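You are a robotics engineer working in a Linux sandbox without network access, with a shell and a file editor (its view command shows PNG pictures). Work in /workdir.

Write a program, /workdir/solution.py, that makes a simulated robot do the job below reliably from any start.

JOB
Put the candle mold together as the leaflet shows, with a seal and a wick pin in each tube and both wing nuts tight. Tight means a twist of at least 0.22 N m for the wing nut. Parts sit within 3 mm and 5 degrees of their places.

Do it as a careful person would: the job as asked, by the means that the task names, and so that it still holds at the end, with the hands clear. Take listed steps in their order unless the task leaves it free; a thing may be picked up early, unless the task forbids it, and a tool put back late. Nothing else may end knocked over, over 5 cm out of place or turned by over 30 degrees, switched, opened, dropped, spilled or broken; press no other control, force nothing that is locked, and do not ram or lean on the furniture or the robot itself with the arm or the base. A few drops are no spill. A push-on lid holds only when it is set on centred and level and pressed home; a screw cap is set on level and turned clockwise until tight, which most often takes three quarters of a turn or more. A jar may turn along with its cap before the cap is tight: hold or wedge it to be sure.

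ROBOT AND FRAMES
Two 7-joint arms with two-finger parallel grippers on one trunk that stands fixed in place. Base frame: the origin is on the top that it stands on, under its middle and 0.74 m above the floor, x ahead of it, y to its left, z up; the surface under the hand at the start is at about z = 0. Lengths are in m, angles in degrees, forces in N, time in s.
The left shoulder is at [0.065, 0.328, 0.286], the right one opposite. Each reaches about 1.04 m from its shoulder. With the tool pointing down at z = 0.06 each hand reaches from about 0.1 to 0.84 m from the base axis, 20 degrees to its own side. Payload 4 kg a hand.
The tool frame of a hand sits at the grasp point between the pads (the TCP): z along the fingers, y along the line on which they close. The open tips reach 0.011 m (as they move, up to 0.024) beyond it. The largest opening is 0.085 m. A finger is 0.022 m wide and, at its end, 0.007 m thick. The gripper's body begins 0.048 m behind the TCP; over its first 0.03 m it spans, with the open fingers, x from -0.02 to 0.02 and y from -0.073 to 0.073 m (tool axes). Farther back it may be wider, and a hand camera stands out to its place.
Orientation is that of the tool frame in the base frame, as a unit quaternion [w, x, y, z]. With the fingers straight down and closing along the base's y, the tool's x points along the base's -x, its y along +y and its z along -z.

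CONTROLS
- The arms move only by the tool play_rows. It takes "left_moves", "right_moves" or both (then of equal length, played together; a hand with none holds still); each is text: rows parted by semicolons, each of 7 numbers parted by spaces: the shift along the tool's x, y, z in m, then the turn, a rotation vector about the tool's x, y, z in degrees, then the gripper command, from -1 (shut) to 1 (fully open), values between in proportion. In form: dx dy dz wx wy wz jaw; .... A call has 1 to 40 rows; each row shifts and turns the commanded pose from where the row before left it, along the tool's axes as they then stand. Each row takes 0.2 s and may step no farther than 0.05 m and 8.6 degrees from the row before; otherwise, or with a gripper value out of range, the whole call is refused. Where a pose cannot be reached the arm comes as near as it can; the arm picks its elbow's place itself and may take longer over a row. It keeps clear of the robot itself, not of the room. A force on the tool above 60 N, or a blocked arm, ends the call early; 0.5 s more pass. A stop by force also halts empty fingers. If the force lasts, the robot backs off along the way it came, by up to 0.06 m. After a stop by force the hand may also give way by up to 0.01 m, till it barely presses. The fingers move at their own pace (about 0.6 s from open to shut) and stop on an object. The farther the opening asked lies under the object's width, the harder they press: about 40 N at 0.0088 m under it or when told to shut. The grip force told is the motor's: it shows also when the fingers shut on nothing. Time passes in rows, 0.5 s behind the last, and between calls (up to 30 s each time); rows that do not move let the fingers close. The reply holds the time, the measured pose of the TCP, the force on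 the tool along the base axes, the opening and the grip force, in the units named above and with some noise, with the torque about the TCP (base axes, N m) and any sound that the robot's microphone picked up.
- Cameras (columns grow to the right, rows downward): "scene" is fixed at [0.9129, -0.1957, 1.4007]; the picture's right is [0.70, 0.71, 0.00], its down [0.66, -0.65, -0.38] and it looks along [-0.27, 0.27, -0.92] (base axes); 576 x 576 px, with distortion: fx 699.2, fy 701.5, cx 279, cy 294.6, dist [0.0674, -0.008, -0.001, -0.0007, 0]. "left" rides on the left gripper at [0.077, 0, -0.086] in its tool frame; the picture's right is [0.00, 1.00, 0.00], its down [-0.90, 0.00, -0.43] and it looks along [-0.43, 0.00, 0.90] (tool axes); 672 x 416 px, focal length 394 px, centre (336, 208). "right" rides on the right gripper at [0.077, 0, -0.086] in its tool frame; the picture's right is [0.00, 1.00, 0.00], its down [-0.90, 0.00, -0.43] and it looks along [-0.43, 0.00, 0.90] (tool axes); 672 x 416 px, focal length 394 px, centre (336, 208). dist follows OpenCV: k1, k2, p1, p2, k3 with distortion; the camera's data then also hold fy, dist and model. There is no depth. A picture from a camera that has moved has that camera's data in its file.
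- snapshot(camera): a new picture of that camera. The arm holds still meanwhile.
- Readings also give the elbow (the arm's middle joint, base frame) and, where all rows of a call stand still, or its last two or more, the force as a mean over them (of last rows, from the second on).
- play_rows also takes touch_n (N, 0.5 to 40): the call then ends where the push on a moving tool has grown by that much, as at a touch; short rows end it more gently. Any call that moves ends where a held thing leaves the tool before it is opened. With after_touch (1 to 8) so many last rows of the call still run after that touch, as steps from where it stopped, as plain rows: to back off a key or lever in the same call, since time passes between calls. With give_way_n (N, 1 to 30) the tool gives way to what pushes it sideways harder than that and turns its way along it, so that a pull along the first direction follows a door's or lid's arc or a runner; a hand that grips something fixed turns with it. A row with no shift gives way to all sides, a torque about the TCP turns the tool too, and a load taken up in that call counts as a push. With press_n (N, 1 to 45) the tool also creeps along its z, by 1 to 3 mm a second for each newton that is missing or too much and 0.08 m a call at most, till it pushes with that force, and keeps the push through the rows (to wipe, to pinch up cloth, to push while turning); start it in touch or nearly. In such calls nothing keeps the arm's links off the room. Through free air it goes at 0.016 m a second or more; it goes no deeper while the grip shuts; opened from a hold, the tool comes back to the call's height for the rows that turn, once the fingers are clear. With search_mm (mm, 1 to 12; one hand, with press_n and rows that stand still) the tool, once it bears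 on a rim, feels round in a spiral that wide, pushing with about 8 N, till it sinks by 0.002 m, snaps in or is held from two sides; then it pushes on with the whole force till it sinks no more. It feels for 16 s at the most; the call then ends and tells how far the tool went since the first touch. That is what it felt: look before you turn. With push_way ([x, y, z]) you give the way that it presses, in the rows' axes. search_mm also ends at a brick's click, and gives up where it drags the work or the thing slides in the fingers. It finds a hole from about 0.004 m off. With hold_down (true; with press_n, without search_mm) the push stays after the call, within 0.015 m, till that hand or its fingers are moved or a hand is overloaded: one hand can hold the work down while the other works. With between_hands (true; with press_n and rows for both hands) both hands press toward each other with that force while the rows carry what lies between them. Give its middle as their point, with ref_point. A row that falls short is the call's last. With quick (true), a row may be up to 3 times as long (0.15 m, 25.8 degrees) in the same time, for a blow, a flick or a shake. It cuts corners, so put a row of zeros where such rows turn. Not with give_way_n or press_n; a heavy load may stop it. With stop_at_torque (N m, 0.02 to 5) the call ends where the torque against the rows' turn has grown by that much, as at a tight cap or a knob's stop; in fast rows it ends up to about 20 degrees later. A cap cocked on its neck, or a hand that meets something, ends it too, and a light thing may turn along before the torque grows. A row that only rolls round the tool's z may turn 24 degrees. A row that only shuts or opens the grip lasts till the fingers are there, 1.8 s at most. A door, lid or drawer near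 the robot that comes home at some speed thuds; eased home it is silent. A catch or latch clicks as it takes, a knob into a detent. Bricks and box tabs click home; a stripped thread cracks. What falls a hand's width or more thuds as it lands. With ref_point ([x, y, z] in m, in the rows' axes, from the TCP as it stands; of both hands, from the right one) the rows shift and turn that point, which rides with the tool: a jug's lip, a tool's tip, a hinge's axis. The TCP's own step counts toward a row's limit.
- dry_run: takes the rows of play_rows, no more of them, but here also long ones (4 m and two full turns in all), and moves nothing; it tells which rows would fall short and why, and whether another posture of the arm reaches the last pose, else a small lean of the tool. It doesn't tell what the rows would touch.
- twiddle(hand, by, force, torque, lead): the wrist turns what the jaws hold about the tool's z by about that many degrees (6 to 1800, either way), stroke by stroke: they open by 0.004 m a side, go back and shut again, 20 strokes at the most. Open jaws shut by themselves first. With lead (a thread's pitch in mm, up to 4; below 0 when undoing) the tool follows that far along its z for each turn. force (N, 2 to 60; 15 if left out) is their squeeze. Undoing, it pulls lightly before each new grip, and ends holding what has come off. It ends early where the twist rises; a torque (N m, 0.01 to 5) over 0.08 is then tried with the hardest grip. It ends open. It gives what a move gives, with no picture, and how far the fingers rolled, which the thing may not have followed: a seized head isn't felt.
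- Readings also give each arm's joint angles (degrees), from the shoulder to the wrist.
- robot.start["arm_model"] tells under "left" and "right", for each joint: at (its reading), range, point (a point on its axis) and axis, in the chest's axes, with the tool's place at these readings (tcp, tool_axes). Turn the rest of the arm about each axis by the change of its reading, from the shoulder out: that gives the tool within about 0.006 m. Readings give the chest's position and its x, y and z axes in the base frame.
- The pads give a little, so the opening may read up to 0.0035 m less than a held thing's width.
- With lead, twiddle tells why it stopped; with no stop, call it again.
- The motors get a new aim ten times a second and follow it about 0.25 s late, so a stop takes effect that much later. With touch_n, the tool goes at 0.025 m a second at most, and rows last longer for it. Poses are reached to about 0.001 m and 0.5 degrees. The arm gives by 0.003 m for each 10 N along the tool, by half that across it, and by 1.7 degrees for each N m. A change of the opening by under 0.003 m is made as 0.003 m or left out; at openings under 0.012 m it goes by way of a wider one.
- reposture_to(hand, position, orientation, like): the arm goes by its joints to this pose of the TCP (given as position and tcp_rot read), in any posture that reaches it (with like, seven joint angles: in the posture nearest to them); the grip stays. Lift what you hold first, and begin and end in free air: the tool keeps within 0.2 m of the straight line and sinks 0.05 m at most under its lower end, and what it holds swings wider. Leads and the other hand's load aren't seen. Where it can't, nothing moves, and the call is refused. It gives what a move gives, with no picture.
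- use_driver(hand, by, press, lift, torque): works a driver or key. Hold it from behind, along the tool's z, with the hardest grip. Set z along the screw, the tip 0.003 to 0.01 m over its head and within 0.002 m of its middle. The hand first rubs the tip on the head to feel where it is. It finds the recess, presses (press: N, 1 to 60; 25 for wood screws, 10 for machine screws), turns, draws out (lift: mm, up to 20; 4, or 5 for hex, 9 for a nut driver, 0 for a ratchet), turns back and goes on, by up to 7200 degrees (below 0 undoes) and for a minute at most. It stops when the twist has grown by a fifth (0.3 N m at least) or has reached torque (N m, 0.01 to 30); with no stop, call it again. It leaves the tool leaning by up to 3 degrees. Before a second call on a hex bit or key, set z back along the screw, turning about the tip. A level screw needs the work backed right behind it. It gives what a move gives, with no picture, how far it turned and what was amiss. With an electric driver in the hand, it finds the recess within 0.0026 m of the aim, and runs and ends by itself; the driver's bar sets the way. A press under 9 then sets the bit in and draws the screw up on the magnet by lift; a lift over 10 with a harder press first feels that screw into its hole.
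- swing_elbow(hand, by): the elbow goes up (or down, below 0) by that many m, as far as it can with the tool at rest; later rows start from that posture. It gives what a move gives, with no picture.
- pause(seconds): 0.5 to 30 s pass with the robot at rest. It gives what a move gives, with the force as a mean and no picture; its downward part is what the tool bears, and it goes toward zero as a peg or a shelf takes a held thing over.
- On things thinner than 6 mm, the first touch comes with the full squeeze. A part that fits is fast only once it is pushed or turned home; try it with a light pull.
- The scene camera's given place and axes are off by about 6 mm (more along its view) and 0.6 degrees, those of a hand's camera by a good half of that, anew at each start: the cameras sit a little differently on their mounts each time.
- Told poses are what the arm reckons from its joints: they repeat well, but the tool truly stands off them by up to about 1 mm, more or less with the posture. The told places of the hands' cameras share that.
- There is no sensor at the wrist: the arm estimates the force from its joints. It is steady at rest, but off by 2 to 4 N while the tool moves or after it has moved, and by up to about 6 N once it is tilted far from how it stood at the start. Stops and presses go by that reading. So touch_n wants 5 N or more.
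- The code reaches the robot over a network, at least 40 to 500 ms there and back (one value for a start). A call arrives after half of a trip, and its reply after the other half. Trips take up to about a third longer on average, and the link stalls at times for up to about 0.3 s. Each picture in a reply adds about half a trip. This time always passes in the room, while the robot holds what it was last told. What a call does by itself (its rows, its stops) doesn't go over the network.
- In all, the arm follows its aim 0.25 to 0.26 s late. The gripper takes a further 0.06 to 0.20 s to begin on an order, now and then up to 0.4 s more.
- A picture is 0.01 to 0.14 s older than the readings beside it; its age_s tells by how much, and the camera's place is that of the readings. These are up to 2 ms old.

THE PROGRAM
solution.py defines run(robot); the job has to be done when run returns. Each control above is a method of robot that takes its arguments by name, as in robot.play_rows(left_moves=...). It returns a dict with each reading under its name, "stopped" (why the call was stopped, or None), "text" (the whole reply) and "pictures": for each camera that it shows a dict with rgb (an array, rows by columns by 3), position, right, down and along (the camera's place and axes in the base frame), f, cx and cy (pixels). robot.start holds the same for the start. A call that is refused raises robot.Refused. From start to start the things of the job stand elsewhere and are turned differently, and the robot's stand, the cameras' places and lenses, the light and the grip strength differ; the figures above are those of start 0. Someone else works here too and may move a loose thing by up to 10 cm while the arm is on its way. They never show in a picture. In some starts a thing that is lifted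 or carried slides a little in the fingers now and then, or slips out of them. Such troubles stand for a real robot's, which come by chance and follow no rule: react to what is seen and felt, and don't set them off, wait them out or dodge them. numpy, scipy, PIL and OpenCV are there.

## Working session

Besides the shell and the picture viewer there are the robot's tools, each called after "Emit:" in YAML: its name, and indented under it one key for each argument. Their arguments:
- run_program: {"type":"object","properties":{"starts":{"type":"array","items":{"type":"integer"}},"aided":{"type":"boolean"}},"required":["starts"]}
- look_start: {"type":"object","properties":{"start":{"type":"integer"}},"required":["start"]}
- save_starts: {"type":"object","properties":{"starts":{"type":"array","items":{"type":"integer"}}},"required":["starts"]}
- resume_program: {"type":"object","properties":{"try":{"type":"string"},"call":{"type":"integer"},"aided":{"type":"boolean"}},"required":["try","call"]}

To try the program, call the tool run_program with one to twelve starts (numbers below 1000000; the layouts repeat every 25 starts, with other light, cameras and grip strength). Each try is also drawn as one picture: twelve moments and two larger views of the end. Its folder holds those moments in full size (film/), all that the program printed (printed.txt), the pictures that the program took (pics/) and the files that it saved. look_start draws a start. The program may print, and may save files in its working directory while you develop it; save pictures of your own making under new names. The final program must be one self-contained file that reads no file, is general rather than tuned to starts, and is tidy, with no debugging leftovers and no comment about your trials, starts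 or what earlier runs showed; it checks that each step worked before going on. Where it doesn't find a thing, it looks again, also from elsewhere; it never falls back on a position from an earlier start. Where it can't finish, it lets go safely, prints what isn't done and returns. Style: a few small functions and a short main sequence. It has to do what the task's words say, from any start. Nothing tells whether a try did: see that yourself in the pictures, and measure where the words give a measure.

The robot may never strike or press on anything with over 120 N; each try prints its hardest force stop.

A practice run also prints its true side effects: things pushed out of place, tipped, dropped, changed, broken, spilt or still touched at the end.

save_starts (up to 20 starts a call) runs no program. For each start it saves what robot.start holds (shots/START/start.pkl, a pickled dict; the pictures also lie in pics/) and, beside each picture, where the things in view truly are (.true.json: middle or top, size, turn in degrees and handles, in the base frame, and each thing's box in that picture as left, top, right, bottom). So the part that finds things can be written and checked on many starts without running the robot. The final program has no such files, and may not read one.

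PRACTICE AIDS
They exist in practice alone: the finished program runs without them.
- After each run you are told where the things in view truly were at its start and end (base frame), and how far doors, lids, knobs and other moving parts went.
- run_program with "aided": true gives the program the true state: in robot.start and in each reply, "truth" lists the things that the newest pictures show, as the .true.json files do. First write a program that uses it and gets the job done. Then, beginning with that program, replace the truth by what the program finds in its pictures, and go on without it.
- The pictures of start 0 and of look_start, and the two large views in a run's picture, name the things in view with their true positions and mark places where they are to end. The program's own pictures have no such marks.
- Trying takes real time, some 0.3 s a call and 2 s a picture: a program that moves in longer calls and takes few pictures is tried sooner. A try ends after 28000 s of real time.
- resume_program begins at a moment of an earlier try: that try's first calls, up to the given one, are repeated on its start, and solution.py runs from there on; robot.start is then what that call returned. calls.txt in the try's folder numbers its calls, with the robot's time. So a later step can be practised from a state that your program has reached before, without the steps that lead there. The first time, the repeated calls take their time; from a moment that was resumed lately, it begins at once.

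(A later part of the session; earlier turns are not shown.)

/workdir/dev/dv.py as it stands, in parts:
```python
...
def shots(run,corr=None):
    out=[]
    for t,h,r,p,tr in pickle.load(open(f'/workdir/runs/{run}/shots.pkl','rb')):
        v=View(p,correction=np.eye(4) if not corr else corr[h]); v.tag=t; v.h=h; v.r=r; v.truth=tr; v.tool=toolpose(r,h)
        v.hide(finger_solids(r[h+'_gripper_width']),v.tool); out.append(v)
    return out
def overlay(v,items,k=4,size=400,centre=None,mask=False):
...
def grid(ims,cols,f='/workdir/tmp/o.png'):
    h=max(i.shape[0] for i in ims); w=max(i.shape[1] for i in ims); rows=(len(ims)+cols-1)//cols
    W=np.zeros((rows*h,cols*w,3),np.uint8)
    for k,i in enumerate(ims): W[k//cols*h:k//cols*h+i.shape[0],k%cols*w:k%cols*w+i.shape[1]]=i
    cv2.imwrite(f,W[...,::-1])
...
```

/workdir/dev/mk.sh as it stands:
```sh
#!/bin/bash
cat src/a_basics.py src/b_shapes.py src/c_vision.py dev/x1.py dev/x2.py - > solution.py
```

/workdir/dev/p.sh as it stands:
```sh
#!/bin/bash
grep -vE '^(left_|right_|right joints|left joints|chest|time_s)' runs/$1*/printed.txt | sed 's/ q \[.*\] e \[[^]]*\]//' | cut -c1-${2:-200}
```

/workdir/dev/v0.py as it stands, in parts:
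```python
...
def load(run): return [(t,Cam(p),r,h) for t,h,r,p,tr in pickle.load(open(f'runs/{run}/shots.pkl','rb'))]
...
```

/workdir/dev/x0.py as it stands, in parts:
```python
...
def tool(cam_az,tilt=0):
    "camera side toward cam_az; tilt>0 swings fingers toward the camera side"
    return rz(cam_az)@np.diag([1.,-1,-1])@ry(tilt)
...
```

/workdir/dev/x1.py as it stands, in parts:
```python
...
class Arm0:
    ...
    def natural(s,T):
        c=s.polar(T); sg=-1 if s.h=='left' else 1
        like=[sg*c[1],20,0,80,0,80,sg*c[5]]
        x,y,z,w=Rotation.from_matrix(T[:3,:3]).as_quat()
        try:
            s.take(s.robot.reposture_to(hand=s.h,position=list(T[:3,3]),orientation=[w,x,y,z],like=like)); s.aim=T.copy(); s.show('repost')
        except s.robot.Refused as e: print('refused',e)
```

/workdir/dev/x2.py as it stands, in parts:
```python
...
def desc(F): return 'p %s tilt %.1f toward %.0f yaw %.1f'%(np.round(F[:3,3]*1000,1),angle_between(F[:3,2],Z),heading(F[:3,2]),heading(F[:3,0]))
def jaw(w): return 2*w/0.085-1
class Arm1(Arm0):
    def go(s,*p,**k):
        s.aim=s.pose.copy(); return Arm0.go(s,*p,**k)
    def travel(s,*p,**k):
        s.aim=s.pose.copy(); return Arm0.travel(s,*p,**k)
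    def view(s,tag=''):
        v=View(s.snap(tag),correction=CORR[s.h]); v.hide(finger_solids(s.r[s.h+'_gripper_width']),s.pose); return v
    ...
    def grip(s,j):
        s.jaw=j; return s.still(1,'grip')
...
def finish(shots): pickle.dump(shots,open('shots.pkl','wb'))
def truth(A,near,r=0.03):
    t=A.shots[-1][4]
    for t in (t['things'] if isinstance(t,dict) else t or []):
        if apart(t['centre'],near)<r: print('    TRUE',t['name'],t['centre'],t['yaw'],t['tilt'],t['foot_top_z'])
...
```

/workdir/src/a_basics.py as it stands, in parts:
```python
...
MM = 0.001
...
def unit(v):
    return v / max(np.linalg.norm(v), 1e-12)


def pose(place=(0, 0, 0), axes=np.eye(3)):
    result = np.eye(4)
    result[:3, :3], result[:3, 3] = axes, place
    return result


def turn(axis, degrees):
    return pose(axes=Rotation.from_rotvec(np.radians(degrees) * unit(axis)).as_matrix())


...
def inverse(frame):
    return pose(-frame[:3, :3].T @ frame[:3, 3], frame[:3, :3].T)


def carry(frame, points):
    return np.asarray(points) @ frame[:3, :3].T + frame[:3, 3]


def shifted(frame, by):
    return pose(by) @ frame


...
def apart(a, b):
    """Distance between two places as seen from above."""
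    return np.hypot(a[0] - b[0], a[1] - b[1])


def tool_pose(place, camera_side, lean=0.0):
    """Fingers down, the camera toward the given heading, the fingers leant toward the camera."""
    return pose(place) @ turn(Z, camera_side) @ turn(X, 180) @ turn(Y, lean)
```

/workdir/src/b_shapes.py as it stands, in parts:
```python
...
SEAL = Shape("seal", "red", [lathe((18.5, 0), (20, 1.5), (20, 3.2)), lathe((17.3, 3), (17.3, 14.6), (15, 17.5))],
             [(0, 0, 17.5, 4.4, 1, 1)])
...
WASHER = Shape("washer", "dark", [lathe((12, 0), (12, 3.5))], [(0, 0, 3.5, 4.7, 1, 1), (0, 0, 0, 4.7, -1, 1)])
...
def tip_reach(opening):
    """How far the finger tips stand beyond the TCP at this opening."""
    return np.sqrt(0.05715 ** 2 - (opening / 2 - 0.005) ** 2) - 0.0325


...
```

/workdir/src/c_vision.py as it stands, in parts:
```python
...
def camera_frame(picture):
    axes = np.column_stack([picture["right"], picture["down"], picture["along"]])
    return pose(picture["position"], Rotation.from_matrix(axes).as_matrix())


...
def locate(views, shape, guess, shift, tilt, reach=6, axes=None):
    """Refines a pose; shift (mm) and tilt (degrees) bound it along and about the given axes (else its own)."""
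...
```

View /workdir/tmp/o.png

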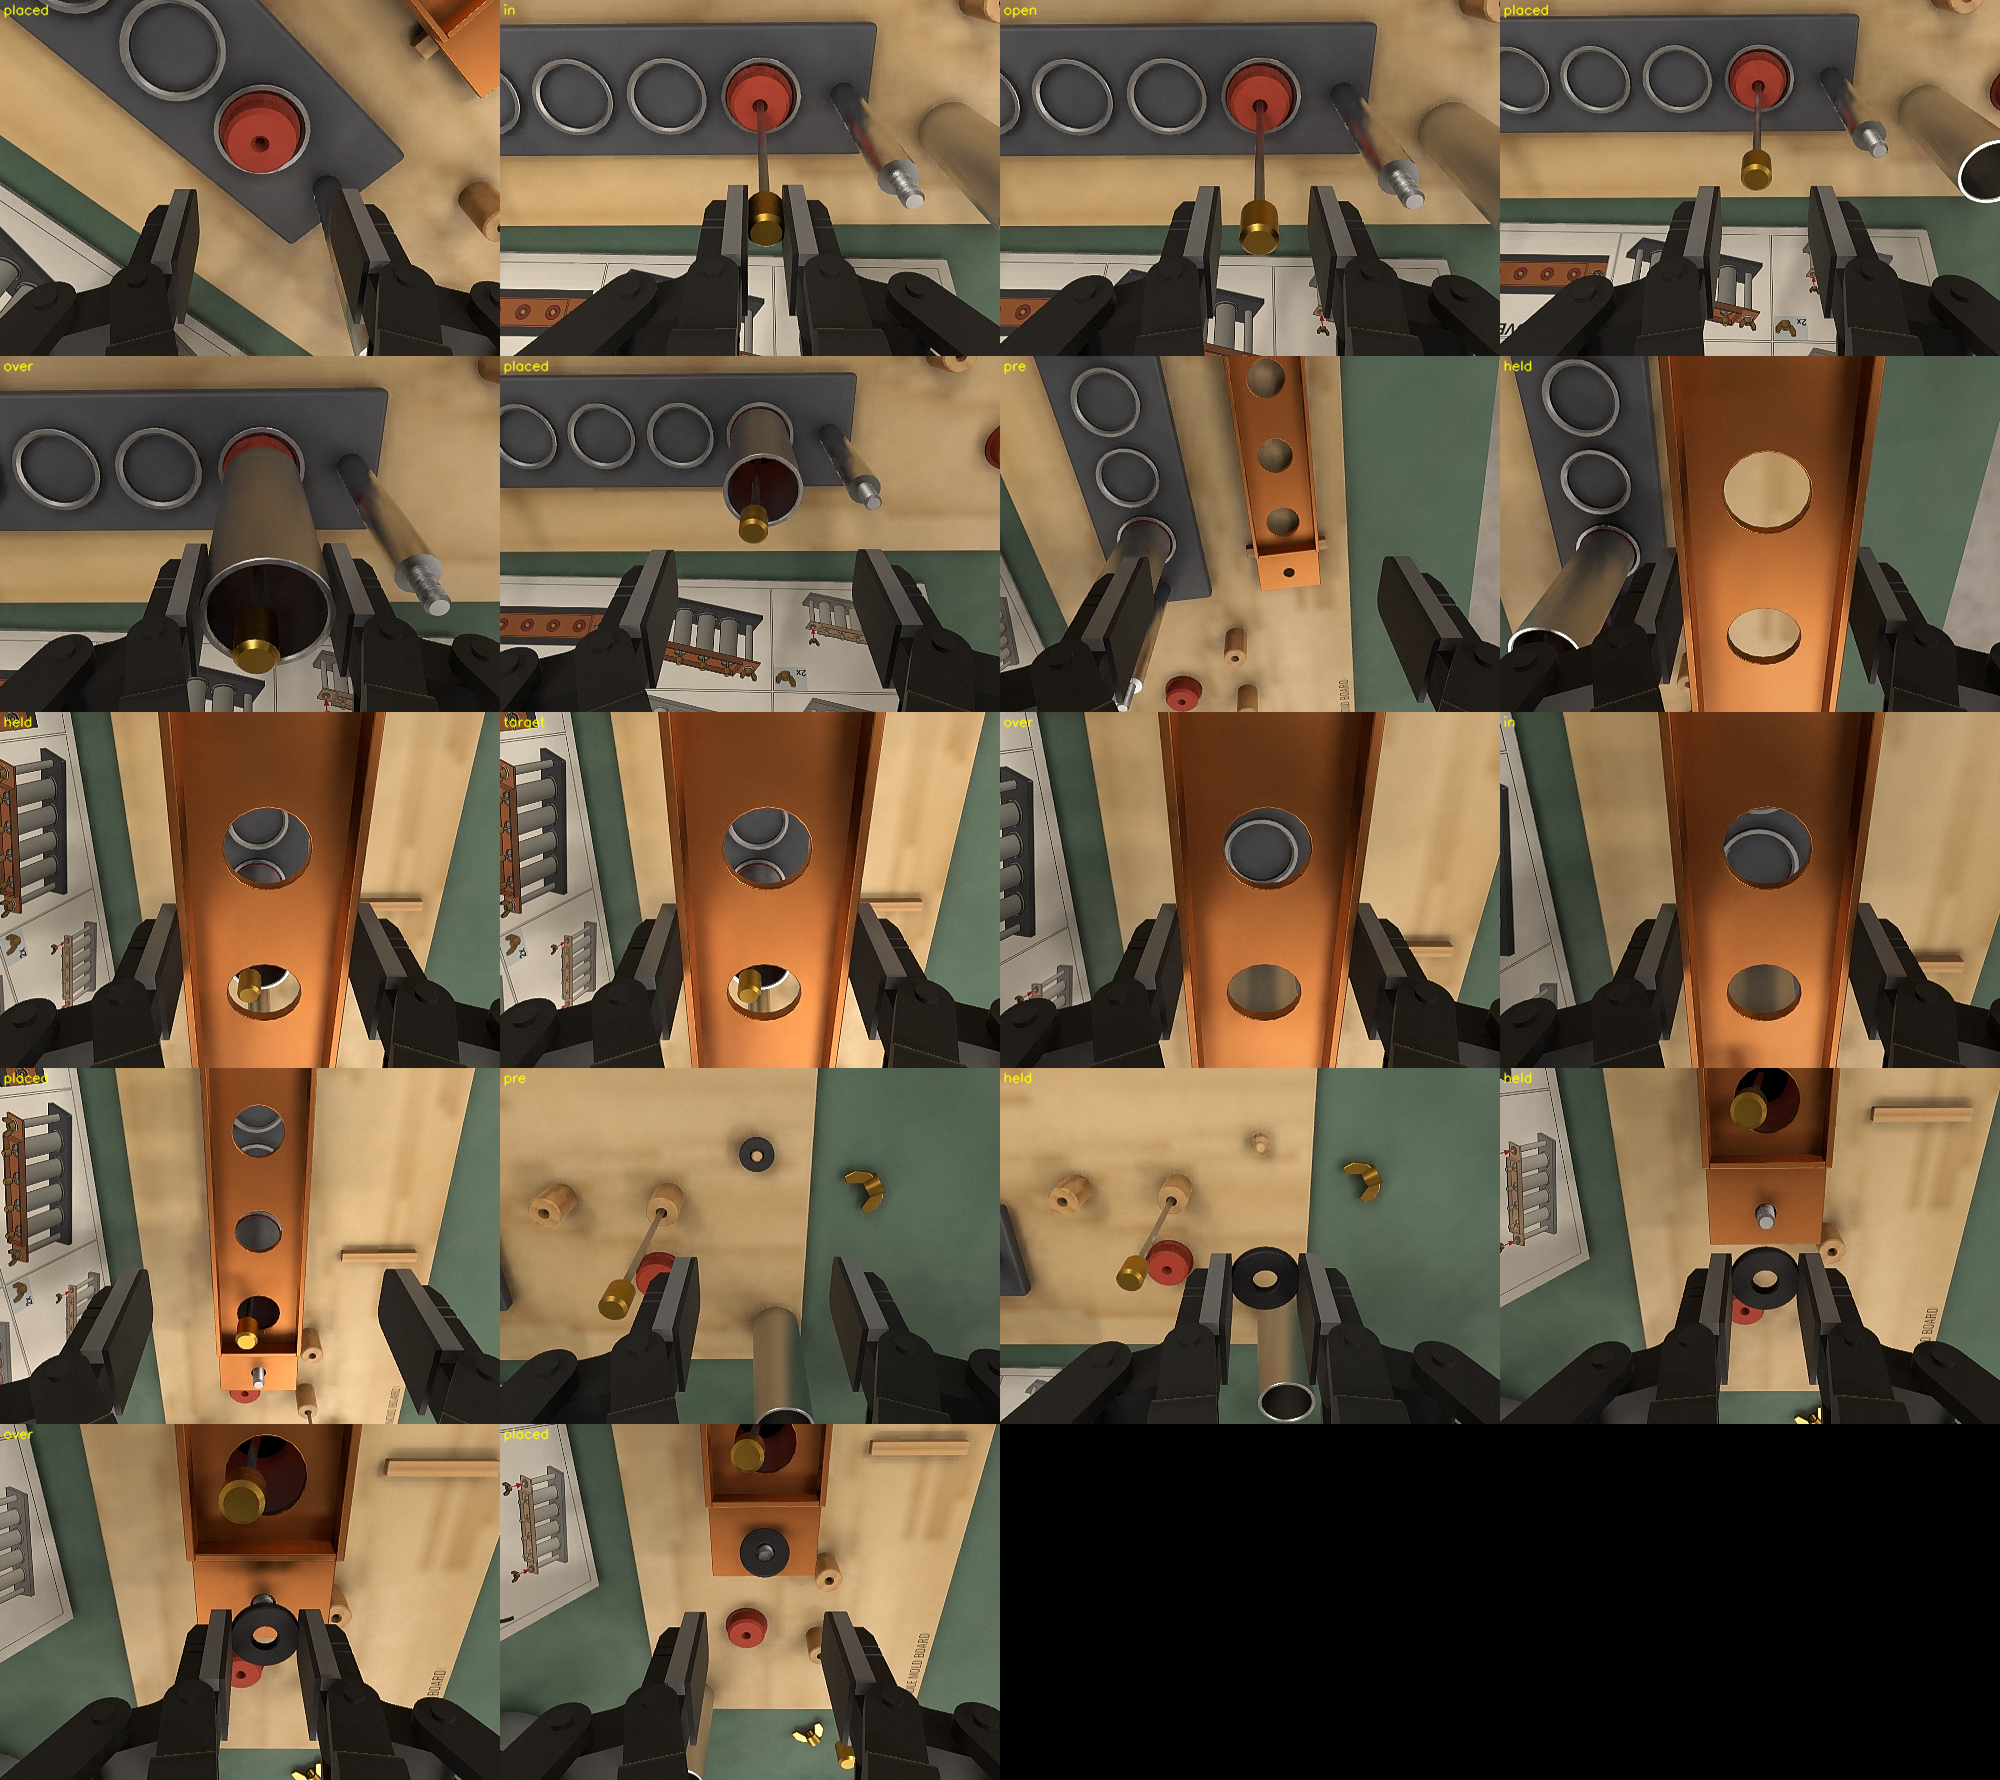

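View /workdir/runs/010_start0/film.png

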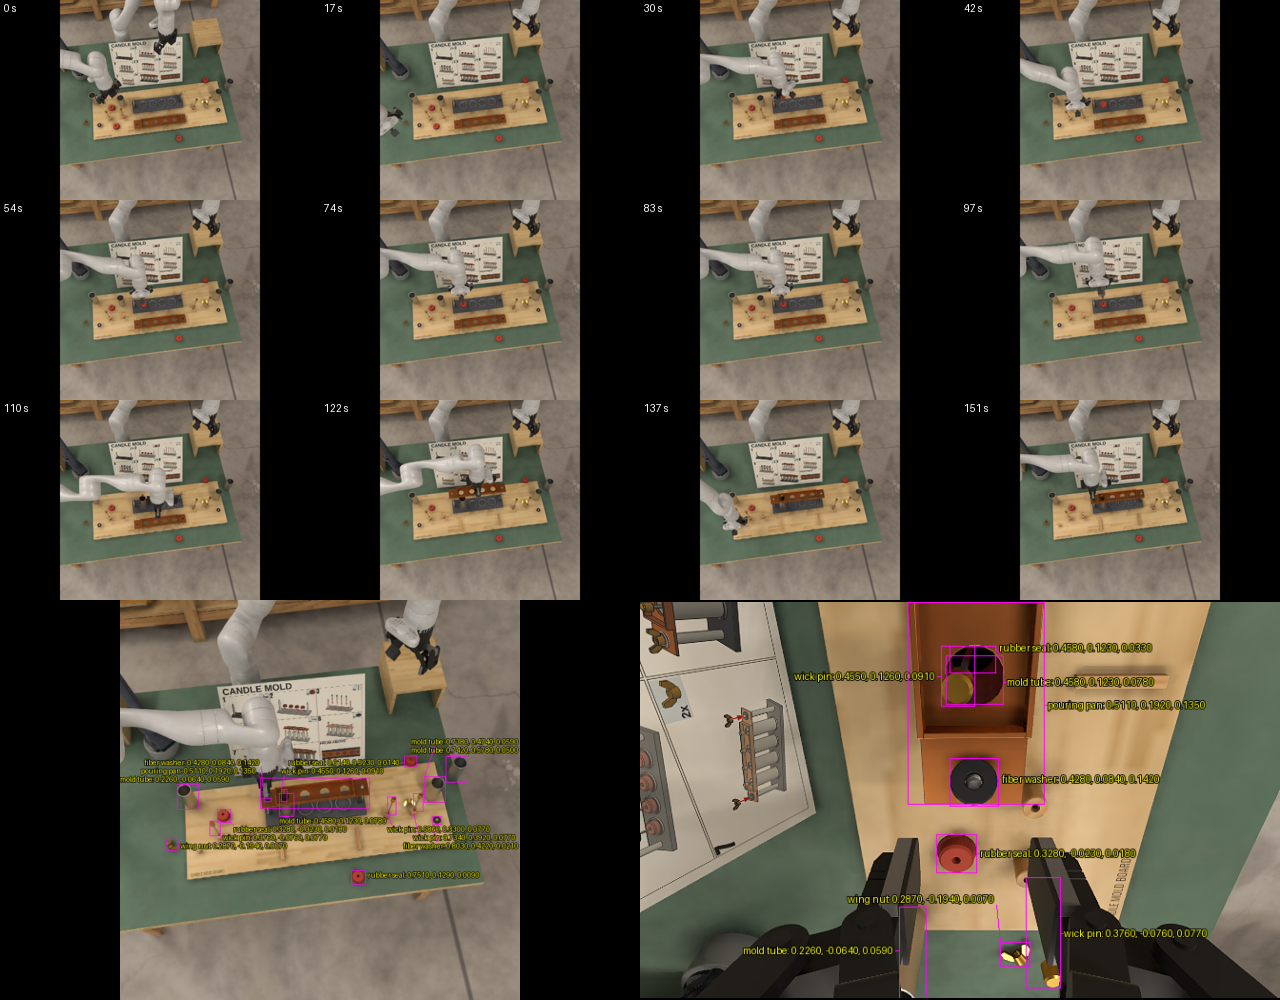

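```bash
cd /workdir && python - <<'E'
import sys; sys.path.insert(0,'dev')
from dv import *
for run in ('009_start0','010_start0'):
  S=shots(run)
  for v in S[:7]:
    print(v.tag,v.tool[:3,3])
    for t in v.truth:
        if apart(t['centre'],v.tool[:3,3])<0.02: print('    ',{k:x for k,x in t.items() if k!='box'})
corr=pickle.load(open('tmp/corr0.pkl','rb'))
S=shots('010_start0',corr)
B0=pose([.5108,.1921,.009])@turn(Z,52.25)
ims=[overlay(S[1],[(SEAL,S[1].tool@pose([0,0,.0325])@turn(X,180))],k=4,size=500),overlay(S[3],[(SEAL,S[3].tool@pose([0,0,.0325])@turn(X,180))],k=4,size=500),overlay(S[4],[(SEAL,B0@pose([-.087,0,.014]))],k=4,size=500)]
ims+=[overlay(S[k],[(WASHER,S[k].tool@pose([0,0,.0228])@turn(X,180))],k=5,size=500) for k in (-4,-3,-2)]
grid(ims,3)
for v in S[-4:-1]:
    for t in v.truth:
        if apart(t['centre'],v.tool[:3,3])<0.02: print(v.tool[:3,3],{k:x for k,x in t.items() if k!='box'})
E
```

```text
pre [ 0.4364 -0.0822  0.1895]
     {'name': 'rubber seal', 'centre': [0.437, -0.082, 0.018], 'size': [0.04, 0.04, 0.017], 'yaw': 9.0, 'tilt': 0, 'foot_top_z': [0.009, 0.026]}
held [ 0.4359 -0.0814  0.1905]
     {'name': 'rubber seal', 'centre': [0.437, -0.082, 0.166], 'size': [0.04, 0.04, 0.017], 'yaw': 9.0, 'tilt': 0, 'foot_top_z': [0.158, 0.175]}
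target [0.4575 0.1231 0.0999]
     {'name': 'rubber seal', 'centre': [0.458, 0.123, 0.073], 'size': [0.04, 0.04, 0.017], 'yaw': 52.0, 'tilt': 0, 'foot_top_z': [0.064, 0.082]}
over [0.458  0.1231 0.065 ]
     {'name': 'rubber seal', 'centre': [0.458, 0.123, 0.038], 'size': [0.04, 0.04, 0.017], 'yaw': 52.0, 'tilt': 0, 'foot_top_z': [0.03, 0.047]}
pressed [0.4582 0.1238 0.0579]
     {'name': 'rubber seal', 'centre': [0.459, 0.124, 0.032], 'size': [0.04, 0.04, 0.017], 'yaw': 53.0, 'tilt': 0, 'foot_top_z': [0.023, 0.04]}
pulled [0.4578 0.1238 0.058 ]
     {'name': 'rubber seal', 'centre': [0.459, 0.124, 0.032], 'size': [0.04, 0.04, 0.017], 'yaw': 53.0, 'tilt': 0, 'foot_top_z': [0.023, 0.04]}
placed [0.4579 0.123  0.103 ]
     {'name': 'rubber seal', 'centre': [0.458, 0.123, 0.032], 'size': [0.04, 0.04, 0.017], 'yaw': 53.0, 'tilt': 0, 'foot_top_z': [0.023, 0.04]}
pre [ 0.4365 -0.0824  0.1889]
     {'name': 'rubber seal', 'centre': [0.437, -0.082, 0.018], 'size': [0.04, 0.04, 0.017], 'yaw': 9.0, 'tilt': 0, 'foot_top_z': [0.009, 0.026]}
held [ 0.4372 -0.082   0.1912]
     {'name': 'rubber seal', 'centre': [0.438, -0.082, 0.167], 'size': [0.04, 0.04, 0.017], 'yaw': 9.0, 'tilt': 0, 'foot_top_z': [0.158, 0.176]}
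target [0.4564 0.1229 0.0993]
     {'name': 'rubber seal', 'centre': [0.457, 0.123, 0.075], 'size': [0.04, 0.04, 0.017], 'yaw': 54.0, 'tilt': 0, 'foot_top_z': [0.066, 0.084]}
over [0.4571 0.1229 0.0664]
     {'name': 'rubber seal', 'centre': [0.458, 0.123, 0.043], 'size': [0.04, 0.04, 0.017], 'yaw': 54.0, 'tilt': 0, 'foot_top_z': [0.034, 0.052]}
placed [0.4585 0.1239 0.1188]
     {'name': 'rubber seal', 'centre': [0.459, 0.124, 0.035], 'size': [0.04, 0.04, 0.017], 'yaw': 54.0, 'tilt': 1, 'foot_top_z': [0.025, 0.044]}
pre [ 0.4248 -0.0098  0.2196]
     {'name': 'wick pin', 'centre': [0.424, -0.01, 0.077], 'size': [0.013, 0.013, 0.136], 'yaw': 52.0, 'tilt': 1, 'foot_top_z': [0.009, 0.145]}
held [ 0.4239 -0.0094  0.3294]
     {'name': 'wick pin', 'centre': [0.424, -0.011, 0.253], 'size': [0.013, 0.013, 0.136], 'yaw': 52.0, 'tilt': 1, 'foot_top_z': [0.185, 0.321]}
[ 0.3622 -0.1475  0.2105] {'name': 'fiber washer', 'centre': [0.363, -0.148, 0.189], 'size': [0.024, 0.023, 0.004], 'yaw': 52.0, 'tilt': 1, 'foot_top_z': [0.187, 0.191]}
[0.425  0.0836 0.2081] {'name': 'fiber washer', 'centre': [0.426, 0.084, 0.187], 'size': [0.024, 0.023, 0.004], 'yaw': 143.0, 'tilt': 1, 'foot_top_z': [0.185, 0.189]}
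[0.4297 0.0861 0.1767] {'name': 'fiber washer', 'centre': [0.429, 0.085, 0.156], 'size': [0.024, 0.023, 0.004], 'yaw': 143.0, 'tilt': 5, 'foot_top_z': [0.153, 0.159]}
```

View /workdir/tmp/o.png

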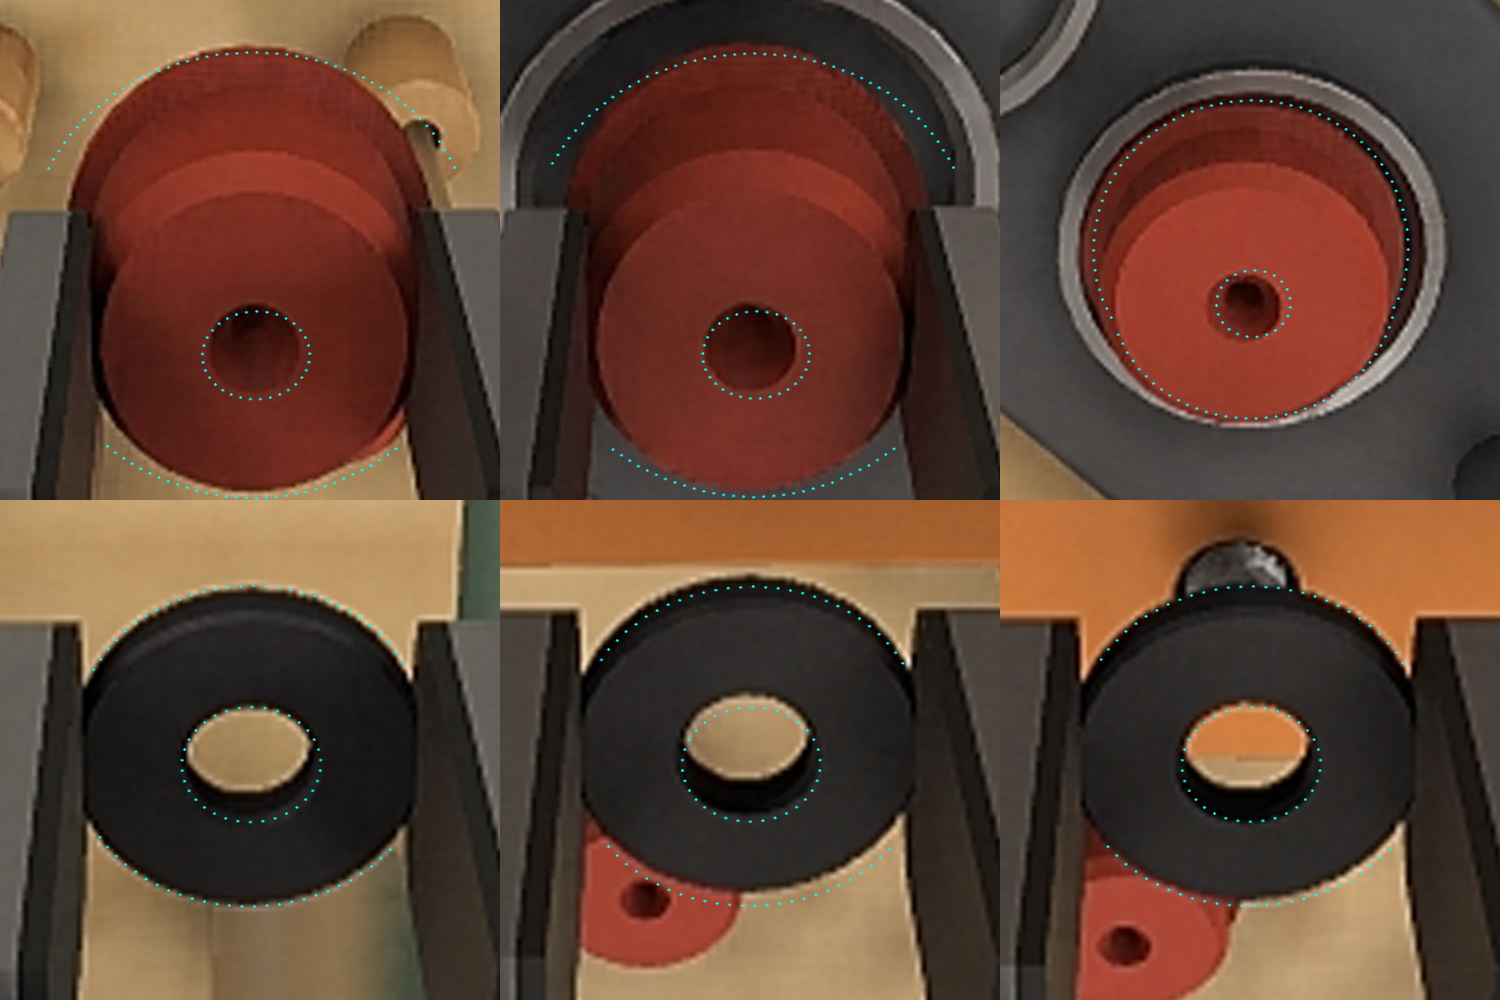

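```bash
cd /workdir && python - <<'E'
import pickle
s=pickle.load(open('runs/010_start0/shots.pkl','rb'))
print({k:v for k,v in s[0][3].items() if k!='rgb'})
E
cat >> dev/x2.py <<'E'
MOUNT=pose([0.077,0,-0.086],np.column_stack([[0,1,0],unit(np.array([-0.9030,0,-0.4297])),unit(np.array([-0.4297,0,0.9030]))]))
E
dev/mk.sh <<'E'
def run(robot):
    shots=[];L=Arm1(robot,'left',shots);R=Arm1(robot,'right',shots)
    print('mount',inverse(R.pose)@camera_frame(robot.start['pictures']['right']))
    try:
        R.go(shifted(R.aim,[0,0,0.36-R.aim[2,3]]));L.go(shifted(L.aim,[0,0,0.38-L.aim[2,3]]))
        R.natural(tool_pose([0.42,-0.25,0.38],0))
        L.natural(tool_pose([0.6,0.4,0.38],0))
        L.jaw=jaw(0.03)
        post=carry(B0,[.138,0,0])
        for px,py in [(55,0),(77,0),(105,0),(77,25),(36,36),(0,50),(-36,36),(-50,25),(-45,0),(-66,0)]:
            r=np.hypot(px,py)*MM; tcp=carry(B0,[.138+r,0,0])
            side=232.25+np.degrees(np.arctan2(py,px))
            T=tool_pose([tcp[0],tcp[1],0.19],side)
            L.travel(T,tag=''); L.go(shifted(T,[0,0,-0.09]),tag='',touch_n=8)
            if not L.r['stopped']: L.go(shifted(T,[0,0,-0.152]),step=0.005,touch_n=6,tag='')
            print('PROBE',px,py,np.round(carry(inverse(L.pose),[post[0],post[1],0.1425])*1000,1),L.r['stopped'] and 'TOUCH')
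            L.go(T,tag='')
        L.travel(tool_pose([0.5,0.55,0.38],-90),0.3)
        for place,x,mode in (([.437,-.082,.009],-.029,'slow'),([.328,-.023,.009],.029,'drop')):
            R.jaw=jaw(0.052); R.travel(tool_pose([*place[:2],0.19],-38 if mode=='slow' else 52),0.21)
            F,sh=locate([R.view('pre')],SEAL,pose(place),(5,5,0.3),0,8)
            T=tool_pose(carry(F,[0,0,0.008+tip_reach(.0346)]),-38 if mode=='slow' else 52)
            R.go(shifted(T,[0,0,0.03]),touch_n=10); R.go(T,step=0.01,touch_n=10); R.grip(jaw(0.031)); rel=inverse(R.pose)@F
            R.go(shifted(R.pose,[0,0,0.16]))
            c=carry(B0,[x,0,.014]); T=tool_pose([0,0,0],52); T=shifted(T,c-(T@rel)[:3,3]); print('T',desc(T))
            R.travel(shifted(T,[0,0,0.15])); R.go(shifted(T,[0,0,0.03])); R.go(shifted(T,[0,0,0.012])); R.view('over'); truth(R,c,.02)
            if mode=='slow':
                for z in (7,5,3,1,-1,-3):
                    R.go(shifted(T,[0,0,z*MM]),extra=3); R.view('z'); truth(R,c,.02)
                R.go(shifted(R.pose,[0,0,0.012]),extra=3);R.view('z'); truth(R,c,.02)
                R.go(shifted(T,[0,0,-0.002]),extra=3)
            else: R.go(shifted(T,[0,0,0.004]),extra=3);R.view('z'); truth(R,c,.02)
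            R.grip(jaw(0.046)); R.go(shifted(R.pose,[0,0,0.06]),extra=2); R.view('placed'); truth(R,c,.02)
    finally: finish(shots)
E
```

```text
{'position': array([ 0.497 , -0.1293,  0.2747]), 'right': array([-6.140e-01, -7.894e-01, -5.000e-04]), 'down': array([-0.7125,  0.5539,  0.4307]), 'along': array([-0.3398,  0.2647, -0.9025]), 'f': 394.5, 'cx': 336.0, 'cy': 208.0, 'age_s': 0.016}
```

Emit:
run_program:
  starts: [0]
  aided: true

```text
start 0: the program ran to its end; ended at 185 s after 87 calls; force stops 0; side effects: none; picture: runs/011_start0/film.png
truly, at the start (base frame, m): mold tube middle [0.356, 0.04, 0.059], turned 52.0 degrees; rubber seal middle [0.437, -0.082, 0.018], turned 9.0 degrees; wick pin middle [0.424, -0.01, 0.077], turned 52.0 degrees; mold tube middle [0.226, -0.064, 0.059], turned -116.0 degrees; rubber seal middle [0.328, -0.023, 0.018], turned -26.0 degrees; wick pin middle [0.376, -0.076, 0.077], turned 52.0 degrees; mold tube middle [0.742, 0.578, 0.05], turned 23.0 degrees; rubber seal middle [0.751, 0.129, 0.009], turned -163.0 degrees; wick pin middle [0.686, 0.33, 0.077], turned 52.0 degrees; mold tube middle [0.738, 0.474, 0.059], turned -59.0 degrees; rubber seal middle [0.614, 0.523, 0.014], turned 70.0 degrees; wick pin middle [0.734, 0.392, 0.077], turned 52.0 degrees; pouring pan middle [0.602, 0.121, 0.025], turned 52.0 degrees; fiber washer middle [0.362, -0.148, 0.021], turned 52.0 degrees; fiber washer middle [0.803, 0.422, 0.021], turned 52.0 degrees; wing nut middle [0.287, -0.194, 0.007], turned 175.0 degrees
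truly, at the end (base frame, m): mold tube middle [0.356, 0.04, 0.059], turned 52.0 degrees; rubber seal middle [0.494, 0.17, 0.034], turned 97.0 degrees; wick pin middle [0.424, -0.01, 0.077], turned 52.0 degrees; mold tube middle [0.226, -0.064, 0.059], turned -116.0 degrees; rubber seal middle [0.528, 0.214, 0.035], turned -27.0 degrees; wick pin middle [0.376, -0.077, 0.077], turned 52.0 degrees; mold tube middle [0.742, 0.578, 0.05], turned 23.0 degrees; rubber seal middle [0.751, 0.129, 0.009], turned -163.0 degrees; wick pin middle [0.689, 0.327, 0.077], turned 48.0 degrees; mold tube middle [0.738, 0.474, 0.059], turned -59.0 degrees; rubber seal middle [0.614, 0.523, 0.014], turned 70.0 degrees; wick pin middle [0.734, 0.392, 0.077], turned 52.0 degrees; pouring pan middle [0.602, 0.122, 0.025], turned 52.0 degrees; fiber washer middle [0.362, -0.148, 0.021], turned 52.0 degrees; fiber washer middle [0.803, 0.422, 0.021], turned 52.0 degrees; wing nut middle [0.287, -0.194, 0.007], turned 175.0 degrees
 [-0.1 -0.1  0.2] F [0.7, -0.8, -0.1] T [0.06, 0.18, 0.22] w 0.0525 0.1 q [25.8, 24.4, -32.0, 102.9, 15.3, 57.1, -12.1] e [0.2171, -0.2609, 0.6699] None
go right 169.2 [0.3273, -0.0227, 0.0701] err [-0.9 -0.2 -0.2] [-0.1 -0.2  0.2] F [-0.2, -0.3, 0.7] T [-0.08, 0.02, -0.03] w 0.0525 0.0 q [30.8, 36.3, -26.0, 111.5, 25.1, 38.0, -20.7] e [0.275, -0.209, 0.6271] None
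go right 171.0 [0.3282, -0.0231, 0.0402] err [ 0.  -0.6 -0.1] [-0.1 -0.3 -0.3] F [0.6, -1.5, 0.6] T [0.07, 0.13, 0.08] w 0.0525 0.0 q [32.6, 39.7, -23.4, 112.6, 27.5, 33.5, -22.2] e [0.288, -0.1909, 0.6109] None
grip right 172.3 [0.3288, -0.0225, 0.0406] err [ 0.6 -0.   0.3] [-0.2 -0.2 -0.3] F [0.5, -0.3, 0.6] T [-0.16, 0.09, -0.01] w 0.0328 4.6 q [32.5, 39.7, -23.4, 112.5, 27.5, 33.6, -22.2] e [0.288, -0.1924, 0.6111] None
go right 173.7 [0.3284, -0.0235, 0.201] err [-0.4 -1.   0.4] [0.1 0.2 0. ] F [0.6, 0.1, 1.3] T [-0.08, 0.23, -0.02] w 0.0328 5.0 q [24.7, 23.7, -33.1, 102.0, 15.0, 58.8, -11.2] e [0.213, -0.2661, 0.673] None
T p [529.2 214.9  54.6] tilt 180.0 toward -38 yaw 52.0
go right 176.9 [0.5172, 0.1994, 0.2045] err [-12.  -15.5  -0.1] [0.  0.3 0.2] F [1.0, 0.7, -1.2] T [-0.27, 0.26, 0.18] w 0.0328 4.6 q [48.5, 70.9, -23.1, 3.5, 22.6, 105.7, 1.9] e [0.3269, -0.0359, 0.426] None
go right 178.7 [0.5292, 0.2156, 0.0841] err [ 0.   0.7 -0.5] [-0.1  0.1 -0.3] F [0.4, -0.7, 0.2] T [-0.02, 0.08, 0.07] w 0.0328 4.9 q [47.0, 75.0, -18.0, 16.6, 17.4, 89.0, 0.2] e [0.3409, -0.0368, 0.397] None
go right 179.7 [0.5297, 0.2146, 0.0675] err [ 0.5 -0.3  0.9] [0.1 0.2 0.2] F [1.8, -0.9, 0.2] T [0.02, 0.19, 0.03] w 0.0328 4.7 q [46.6, 75.1, -17.9, 19.6, 17.3, 86.0, -0.8] e [0.3428, -0.039, 0.396] None
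    TRUE rubber seal [0.529, 0.214, 0.044] -27.0 0 [0.035, 0.053]
go right 181.4 [0.5283, 0.215, 0.0578] err [-0.9  0.1 -0.8] [ 0.2 -0.3  0.2] F [-0.2, 0.4, 1.4] T [-0.15, 0.07, 0.13] w 0.0328 5.1 q [46.8, 76.3, -17.8, 18.7, 17.2, 86.3, -0.6] e [0.344, -0.0361, 0.3879] None
    TRUE rubber seal [0.528, 0.214, 0.035] -27.0 1 [0.026, 0.044]
grip right 182.8 [0.5283, 0.215, 0.0578] err [-0.9  0.1 -0.8] [ 0.2 -0.3  0.2] F [-0.1, 0.2, 1.3] T [-0.14, 0.1, 0.13] w 0.0465 0.1 q [46.8, 76.2, -17.8, 18.7, 17.2, 86.3, -0.6] e [0.344, -0.0361, 0.3879] None
go right 184.2 [0.528, 0.215, 0.1183] err [-0.3  0.   0.5] [0. 0. 0.] F [-0.6, -1.9, -0.4] T [0.17, -0.06, 0.16] w 0.0465 0.1 q [48.5, 76.8, -17.2, 5.7, 16.8, 98.1, 1.5] e [0.335, -0.0269, 0.3841] None
    TRUE rubber seal [0.528, 0.214, 0.035] -27.0 1 [0.026, 0.044]
```

```bash
cd /workdir && dev/p.sh 011 150 | grep -v '^stopped'
```

```text
mount [[-0.0001 -0.9033 -0.4289  0.0765]
 [ 1.     -0.0006  0.0009 -0.0001]
 [-0.0011 -0.4289  0.9033 -0.0856]
 [ 0.      0.      0.      1.    ]]
go right 1.2 [0.3758, -0.0148, 0.3606] err [-0.1 -0.5  0.6] [-0.1  0.   0. ] F [2.6, 0.1, -1.1] T [0.04, 0.41, 0.14] w 0.0853 0.0 None
go left 2.0 [0.4108, 0.355, 0.3802] err [-0.5 -0.3  0.2] [ 0.1 -0.1  0. ] F [0.1, 2.1, -0.3] T [-0.29, 0.23, -0.06] w 0.0853 0.0 None
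repost right 10.4 [0.4205, -0.2499, 0.3803] err [0.5 0.1 0.3] [ 0.1 -0.1  0.1] F [-0.5, -0.2, 0.3] T [-0.16, 0.2, 0.06] w 0.0853 0.1 None
repost left 17.8 [0.6002, 0.4, 0.3796] err [ 0.2  0.  -0.4] [ 0.1 -0.2  0.2] F [0.1, -1.3, -1.3] T [0.13, 0.03, 0.01] w 0.0853 0.1 None
PROBE 55 0 [  54.8    0.4 -105. ] None
PROBE 77 0 [ 77.2  -1.1 -47.6] TOUCH
PROBE 105 0 [ 104.6    0.5 -105. ] None
PROBE 77 25 [  77.3   24.3 -104. ] None
PROBE 36 36 [  35.9   36.  -104.1] None
PROBE 0 50 [  0.3  51.  -38.3] TOUCH
PROBE -36 36 [ -35.9   36.  -104.2] None
PROBE -50 25 [ -50.1   25.8 -103.1] None
PROBE -45 0 [-46.3  -0.2 -82.5] TOUCH
PROBE -66 0 [-66.9   0.5 -47.2] TOUCH
go left 125.7 [0.5013, 0.5515, 0.3794] err [ 1.3  1.5 -0.6] [-0.3  0.5  0.5] F [1.6, 1.2, 0.5] T [-0.29, 0.21, -0.21] w 0.03 0.1 None
go right 129.0 [0.4367, -0.0814, 0.1896] err [-0.3  0.6 -0.4] [-0.1 -0.2 -0.1] F [0.0, 1.3, 0.9] T [-0.21, 0.05, 0.13] w 0.052 0.1 None
go right 134.6 [0.4371, -0.0831, 0.0701] err [ 0.2 -1.4 -0.2] [-0.1 -0.2 -0.1] F [-0.3, -0.3, 0.5] T [0.03, 0.02, 0.27] w 0.052 0.1 None
go right 136.5 [0.4375, -0.0816, 0.0407] err [0.6 0.1 0.4] [-0.1  0.3 -0.1] F [1.0, -2.1, 0.1] T [0.23, 0.32, 0.09] w 0.052 0.1 None
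grip right 137.7 [0.4374, -0.0816, 0.0408] err [0.5 0.1 0.5] [-0.1  0.3  0.4] F [0.3, -1.6, 1.3] T [0.09, 0.22, 0.09] w 0.0328 5.0 None
go right 139.1 [0.4358, -0.0822, 0.2012] err [-1.6 -0.6  0.4] [ 0.1  0.1 -0.1] F [0.8, -0.9, -1.8] T [0.12, 0.16, -0.03] w 0.0328 4.7 None
T p [493.1 169.7  54.8] tilt 180.0 toward -38 yaw 52.0
go right 142.2 [0.494, 0.1703, 0.2041] err [ 0.9  0.6 -0.7] [-0.2  0.1  0. ] F [0.6, -0.5, -1.1] T [-0.18, 0.04, 0.05] w 0.0328 4.5 None
go right 143.6 [0.4923, 0.17, 0.0852] err [-0.8  0.3  0.4] [-0.1  0.2  0.2] F [0.6, -0.6, 0.7] T [0.0, 0.19, 0.02] w 0.0328 4.7 None
go right 144.4 [0.4931, 0.17, 0.0673] err [0.  0.3 0.5] [ 0.3 -0.  -0.2] F [-0.2, -2.2, 0.2] T [0.29, 0.13, -0.02] w 0.0328 4.5 None
    TRUE rubber seal [0.493, 0.17, 0.044] 100.0 1 [0.035, 0.052]
go right 146.1 [0.4933, 0.1698, 0.0615] err [ 0.2  0.1 -0.3] [ 0.3 -0.  -0.2] F [-1.2, -1.7, 0.6] T [0.28, -0.03, 0.01] w 0.0328 4.5 None
    TRUE rubber seal [0.493, 0.17, 0.038] 100.0 1 [0.03, 0.047]
go right 147.8 [0.4929, 0.1691, 0.0599] err [-0.2 -0.6  0.1] [-0.2 -0.1  0.2] F [0.0, 0.6, -0.1] T [-0.03, 0.1, 0.1] w 0.0328 4.2 None
    TRUE rubber seal [0.493, 0.169, 0.037] 99.0 0 [0.028, 0.045]
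go right 149.5 [0.4939, 0.1696, 0.0582] err [ 0.8 -0.1  0.4] [-0.2 -0.1 -0.2] F [0.9, 0.7, 1.4] T [-0.14, 0.13, 0.12] w 0.0328 4.9 None
    TRUE rubber seal [0.494, 0.169, 0.035] 100.0 1 [0.026, 0.044]
go right 151.1 [0.4927, 0.1699, 0.0572] err [-0.4  0.2  1.4] [-0.1 -0.1  0.2] F [0.4, -2.0, 4.5] T [-0.09, 0.08, 0.05] w 0.0325 3.8 None
    TRUE rubber seal [0.493, 0.17, 0.034] 99.0 0 [0.025, 0.042]
go right 152.8 [0.4932, 0.1697, 0.0547] err [ 0.1 -0.   0.9] [-0.1  0.1  0.2] F [0.6, -2.9, 4.6] T [0.12, 0.12, 0.11] w 0.0325 5.0 None
    TRUE rubber seal [0.493, 0.17, 0.032] 99.0 1 [0.023, 0.041]
go right 154.5 [0.4933, 0.1701, 0.0524] err [0.2 0.4 0.6] [ 0.3  0.2 -0.3] F [1.3, -3.0, 4.6] T [0.02, 0.13, 0.13] w 0.0325 3.7 None
    TRUE rubber seal [0.493, 0.17, 0.032] 99.0 0 [0.023, 0.04]
go right 156.2 [0.4924, 0.1697, 0.0612] err [-0.9 -0.4 -3.2] [ 0.2 -0.1 -0.2] F [-1.1, -0.8, 0.3] T [0.07, -0.15, 0.06] w 0.0325 3.3 None
    TRUE rubber seal [0.493, 0.17, 0.039] 97.0 5 [0.029, 0.05]
go right 157.8 [0.4933, 0.17, 0.0549] err [0.2 0.3 2.1] [-0.1  0.1  0. ] F [-0.6, -2.0, 3.7] T [-0.01, 0.08, 0.08] w 0.0325 4.8 None
grip right 158.8 [0.4932, 0.17, 0.0525] err [ 0.1  0.3 -0.3] [-0.1  0.1  0. ] F [-0.6, 0.7, 0.1] T [-0.12, 0.0, 0.15] w 0.0465 0.1 None
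go right 160.4 [0.4932, 0.1702, 0.1129] err [0.  0.2 0.4] [0. 0. 0.] F [-0.3, 0.4, 1.5] T [-0.18, 0.02, 0.07] w 0.0465 0.2 None
    TRUE rubber seal [0.494, 0.17, 0.034] 97.0 6 [0.022, 0.045]
go right 163.5 [0.3277, -0.0222, 0.1908] err [-0.3  0.8  0.8] [-0.1 -0.1  0.2] F [0.7, -0.8, -0.1] T [0.06, 0.18, 0.22] w 0.0525 0.1 None
go right 169.2 [0.3273, -0.0227, 0.0701] err [-0.9 -0.2 -0.2] [-0.1 -0.2  0.2] F [-0.2, -0.3, 0.7] T [-0.08, 0.02, -0.03] w 0.0525 0.0 None
go right 171.0 [0.3282, -0.0231, 0.0402] err [ 0.  -0.6 -0.1] [-0.1 -0.3 -0.3] F [0.6, -1.5, 0.6] T [0.07, 0.13, 0.08] w 0.0525 0.0 None
grip right 172.3 [0.3288, -0.0225, 0.0406] err [ 0.6 -0.   0.3] [-0.2 -0.2 -0.3] F [0.5, -0.3, 0.6] T [-0.16, 0.09, -0.01] w 0.0328 4.6 None
go right 173.7 [0.3284, -0.0235, 0.201] err [-0.4 -1.   0.4] [0.1 0.2 0. ] F [0.6, 0.1, 1.3] T [-0.08, 0.23, -0.02] w 0.0328 5.0 None
T p [529.2 214.9  54.6] tilt 180.0 toward -38 yaw 52.0
go right 176.9 [0.5172, 0.1994, 0.2045] err [-12.  -15.5  -0.1] [0.  0.3 0.2] F [1.0, 0.7, -1.2] T [-0.27, 0.26, 0.18] w 0.0328 4.6 None
go right 178.7 [0.5292, 0.2156, 0.0841] err [ 0.   0.7 -0.5] [-0.1  0.1 -0.3] F [0.4, -0.7, 0.2] T [-0.02, 0.08, 0.07] w 0.0328 4.9 None
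go right 179.7 [0.5297, 0.2146, 0.0675] err [ 0.5 -0.3  0.9] [0.1 0.2 0.2] F [1.8, -0.9, 0.2] T [0.02, 0.19, 0.03] w 0.0328 4.7 None
    TRUE rubber seal [0.529, 0.214, 0.044] -27.0 0 [0.035, 0.053]
go right 181.4 [0.5283, 0.215, 0.0578] err [-0.9  0.1 -0.8] [ 0.2 -0.3  0.2] F [-0.2, 0.4, 1.4] T [-0.15, 0.07, 0.13] w 0.0328 5.1 None
    TRUE rubber seal [0.528, 0.214, 0.035] -27.0 1 [0.026, 0.044]
grip right 182.8 [0.5283, 0.215, 0.0578] err [-0.9  0.1 -0.8] [ 0.2 -0.3  0.2] F [-0.1, 0.2, 1.3] T [-0.14, 0.1, 0.13] w 0.0465 0.1 None
go right 184.2 [0.528, 0.215, 0.1183] err [-0.3  0.   0.5] [0. 0. 0.] F [-0.6, -1.9, -0.4] T [0.17, -0.06, 0.16] w 0.0465 0.1 None
    TRUE rubber seal [0.528, 0.214, 0.035] -27.0 1 [0.026, 0.044]
```

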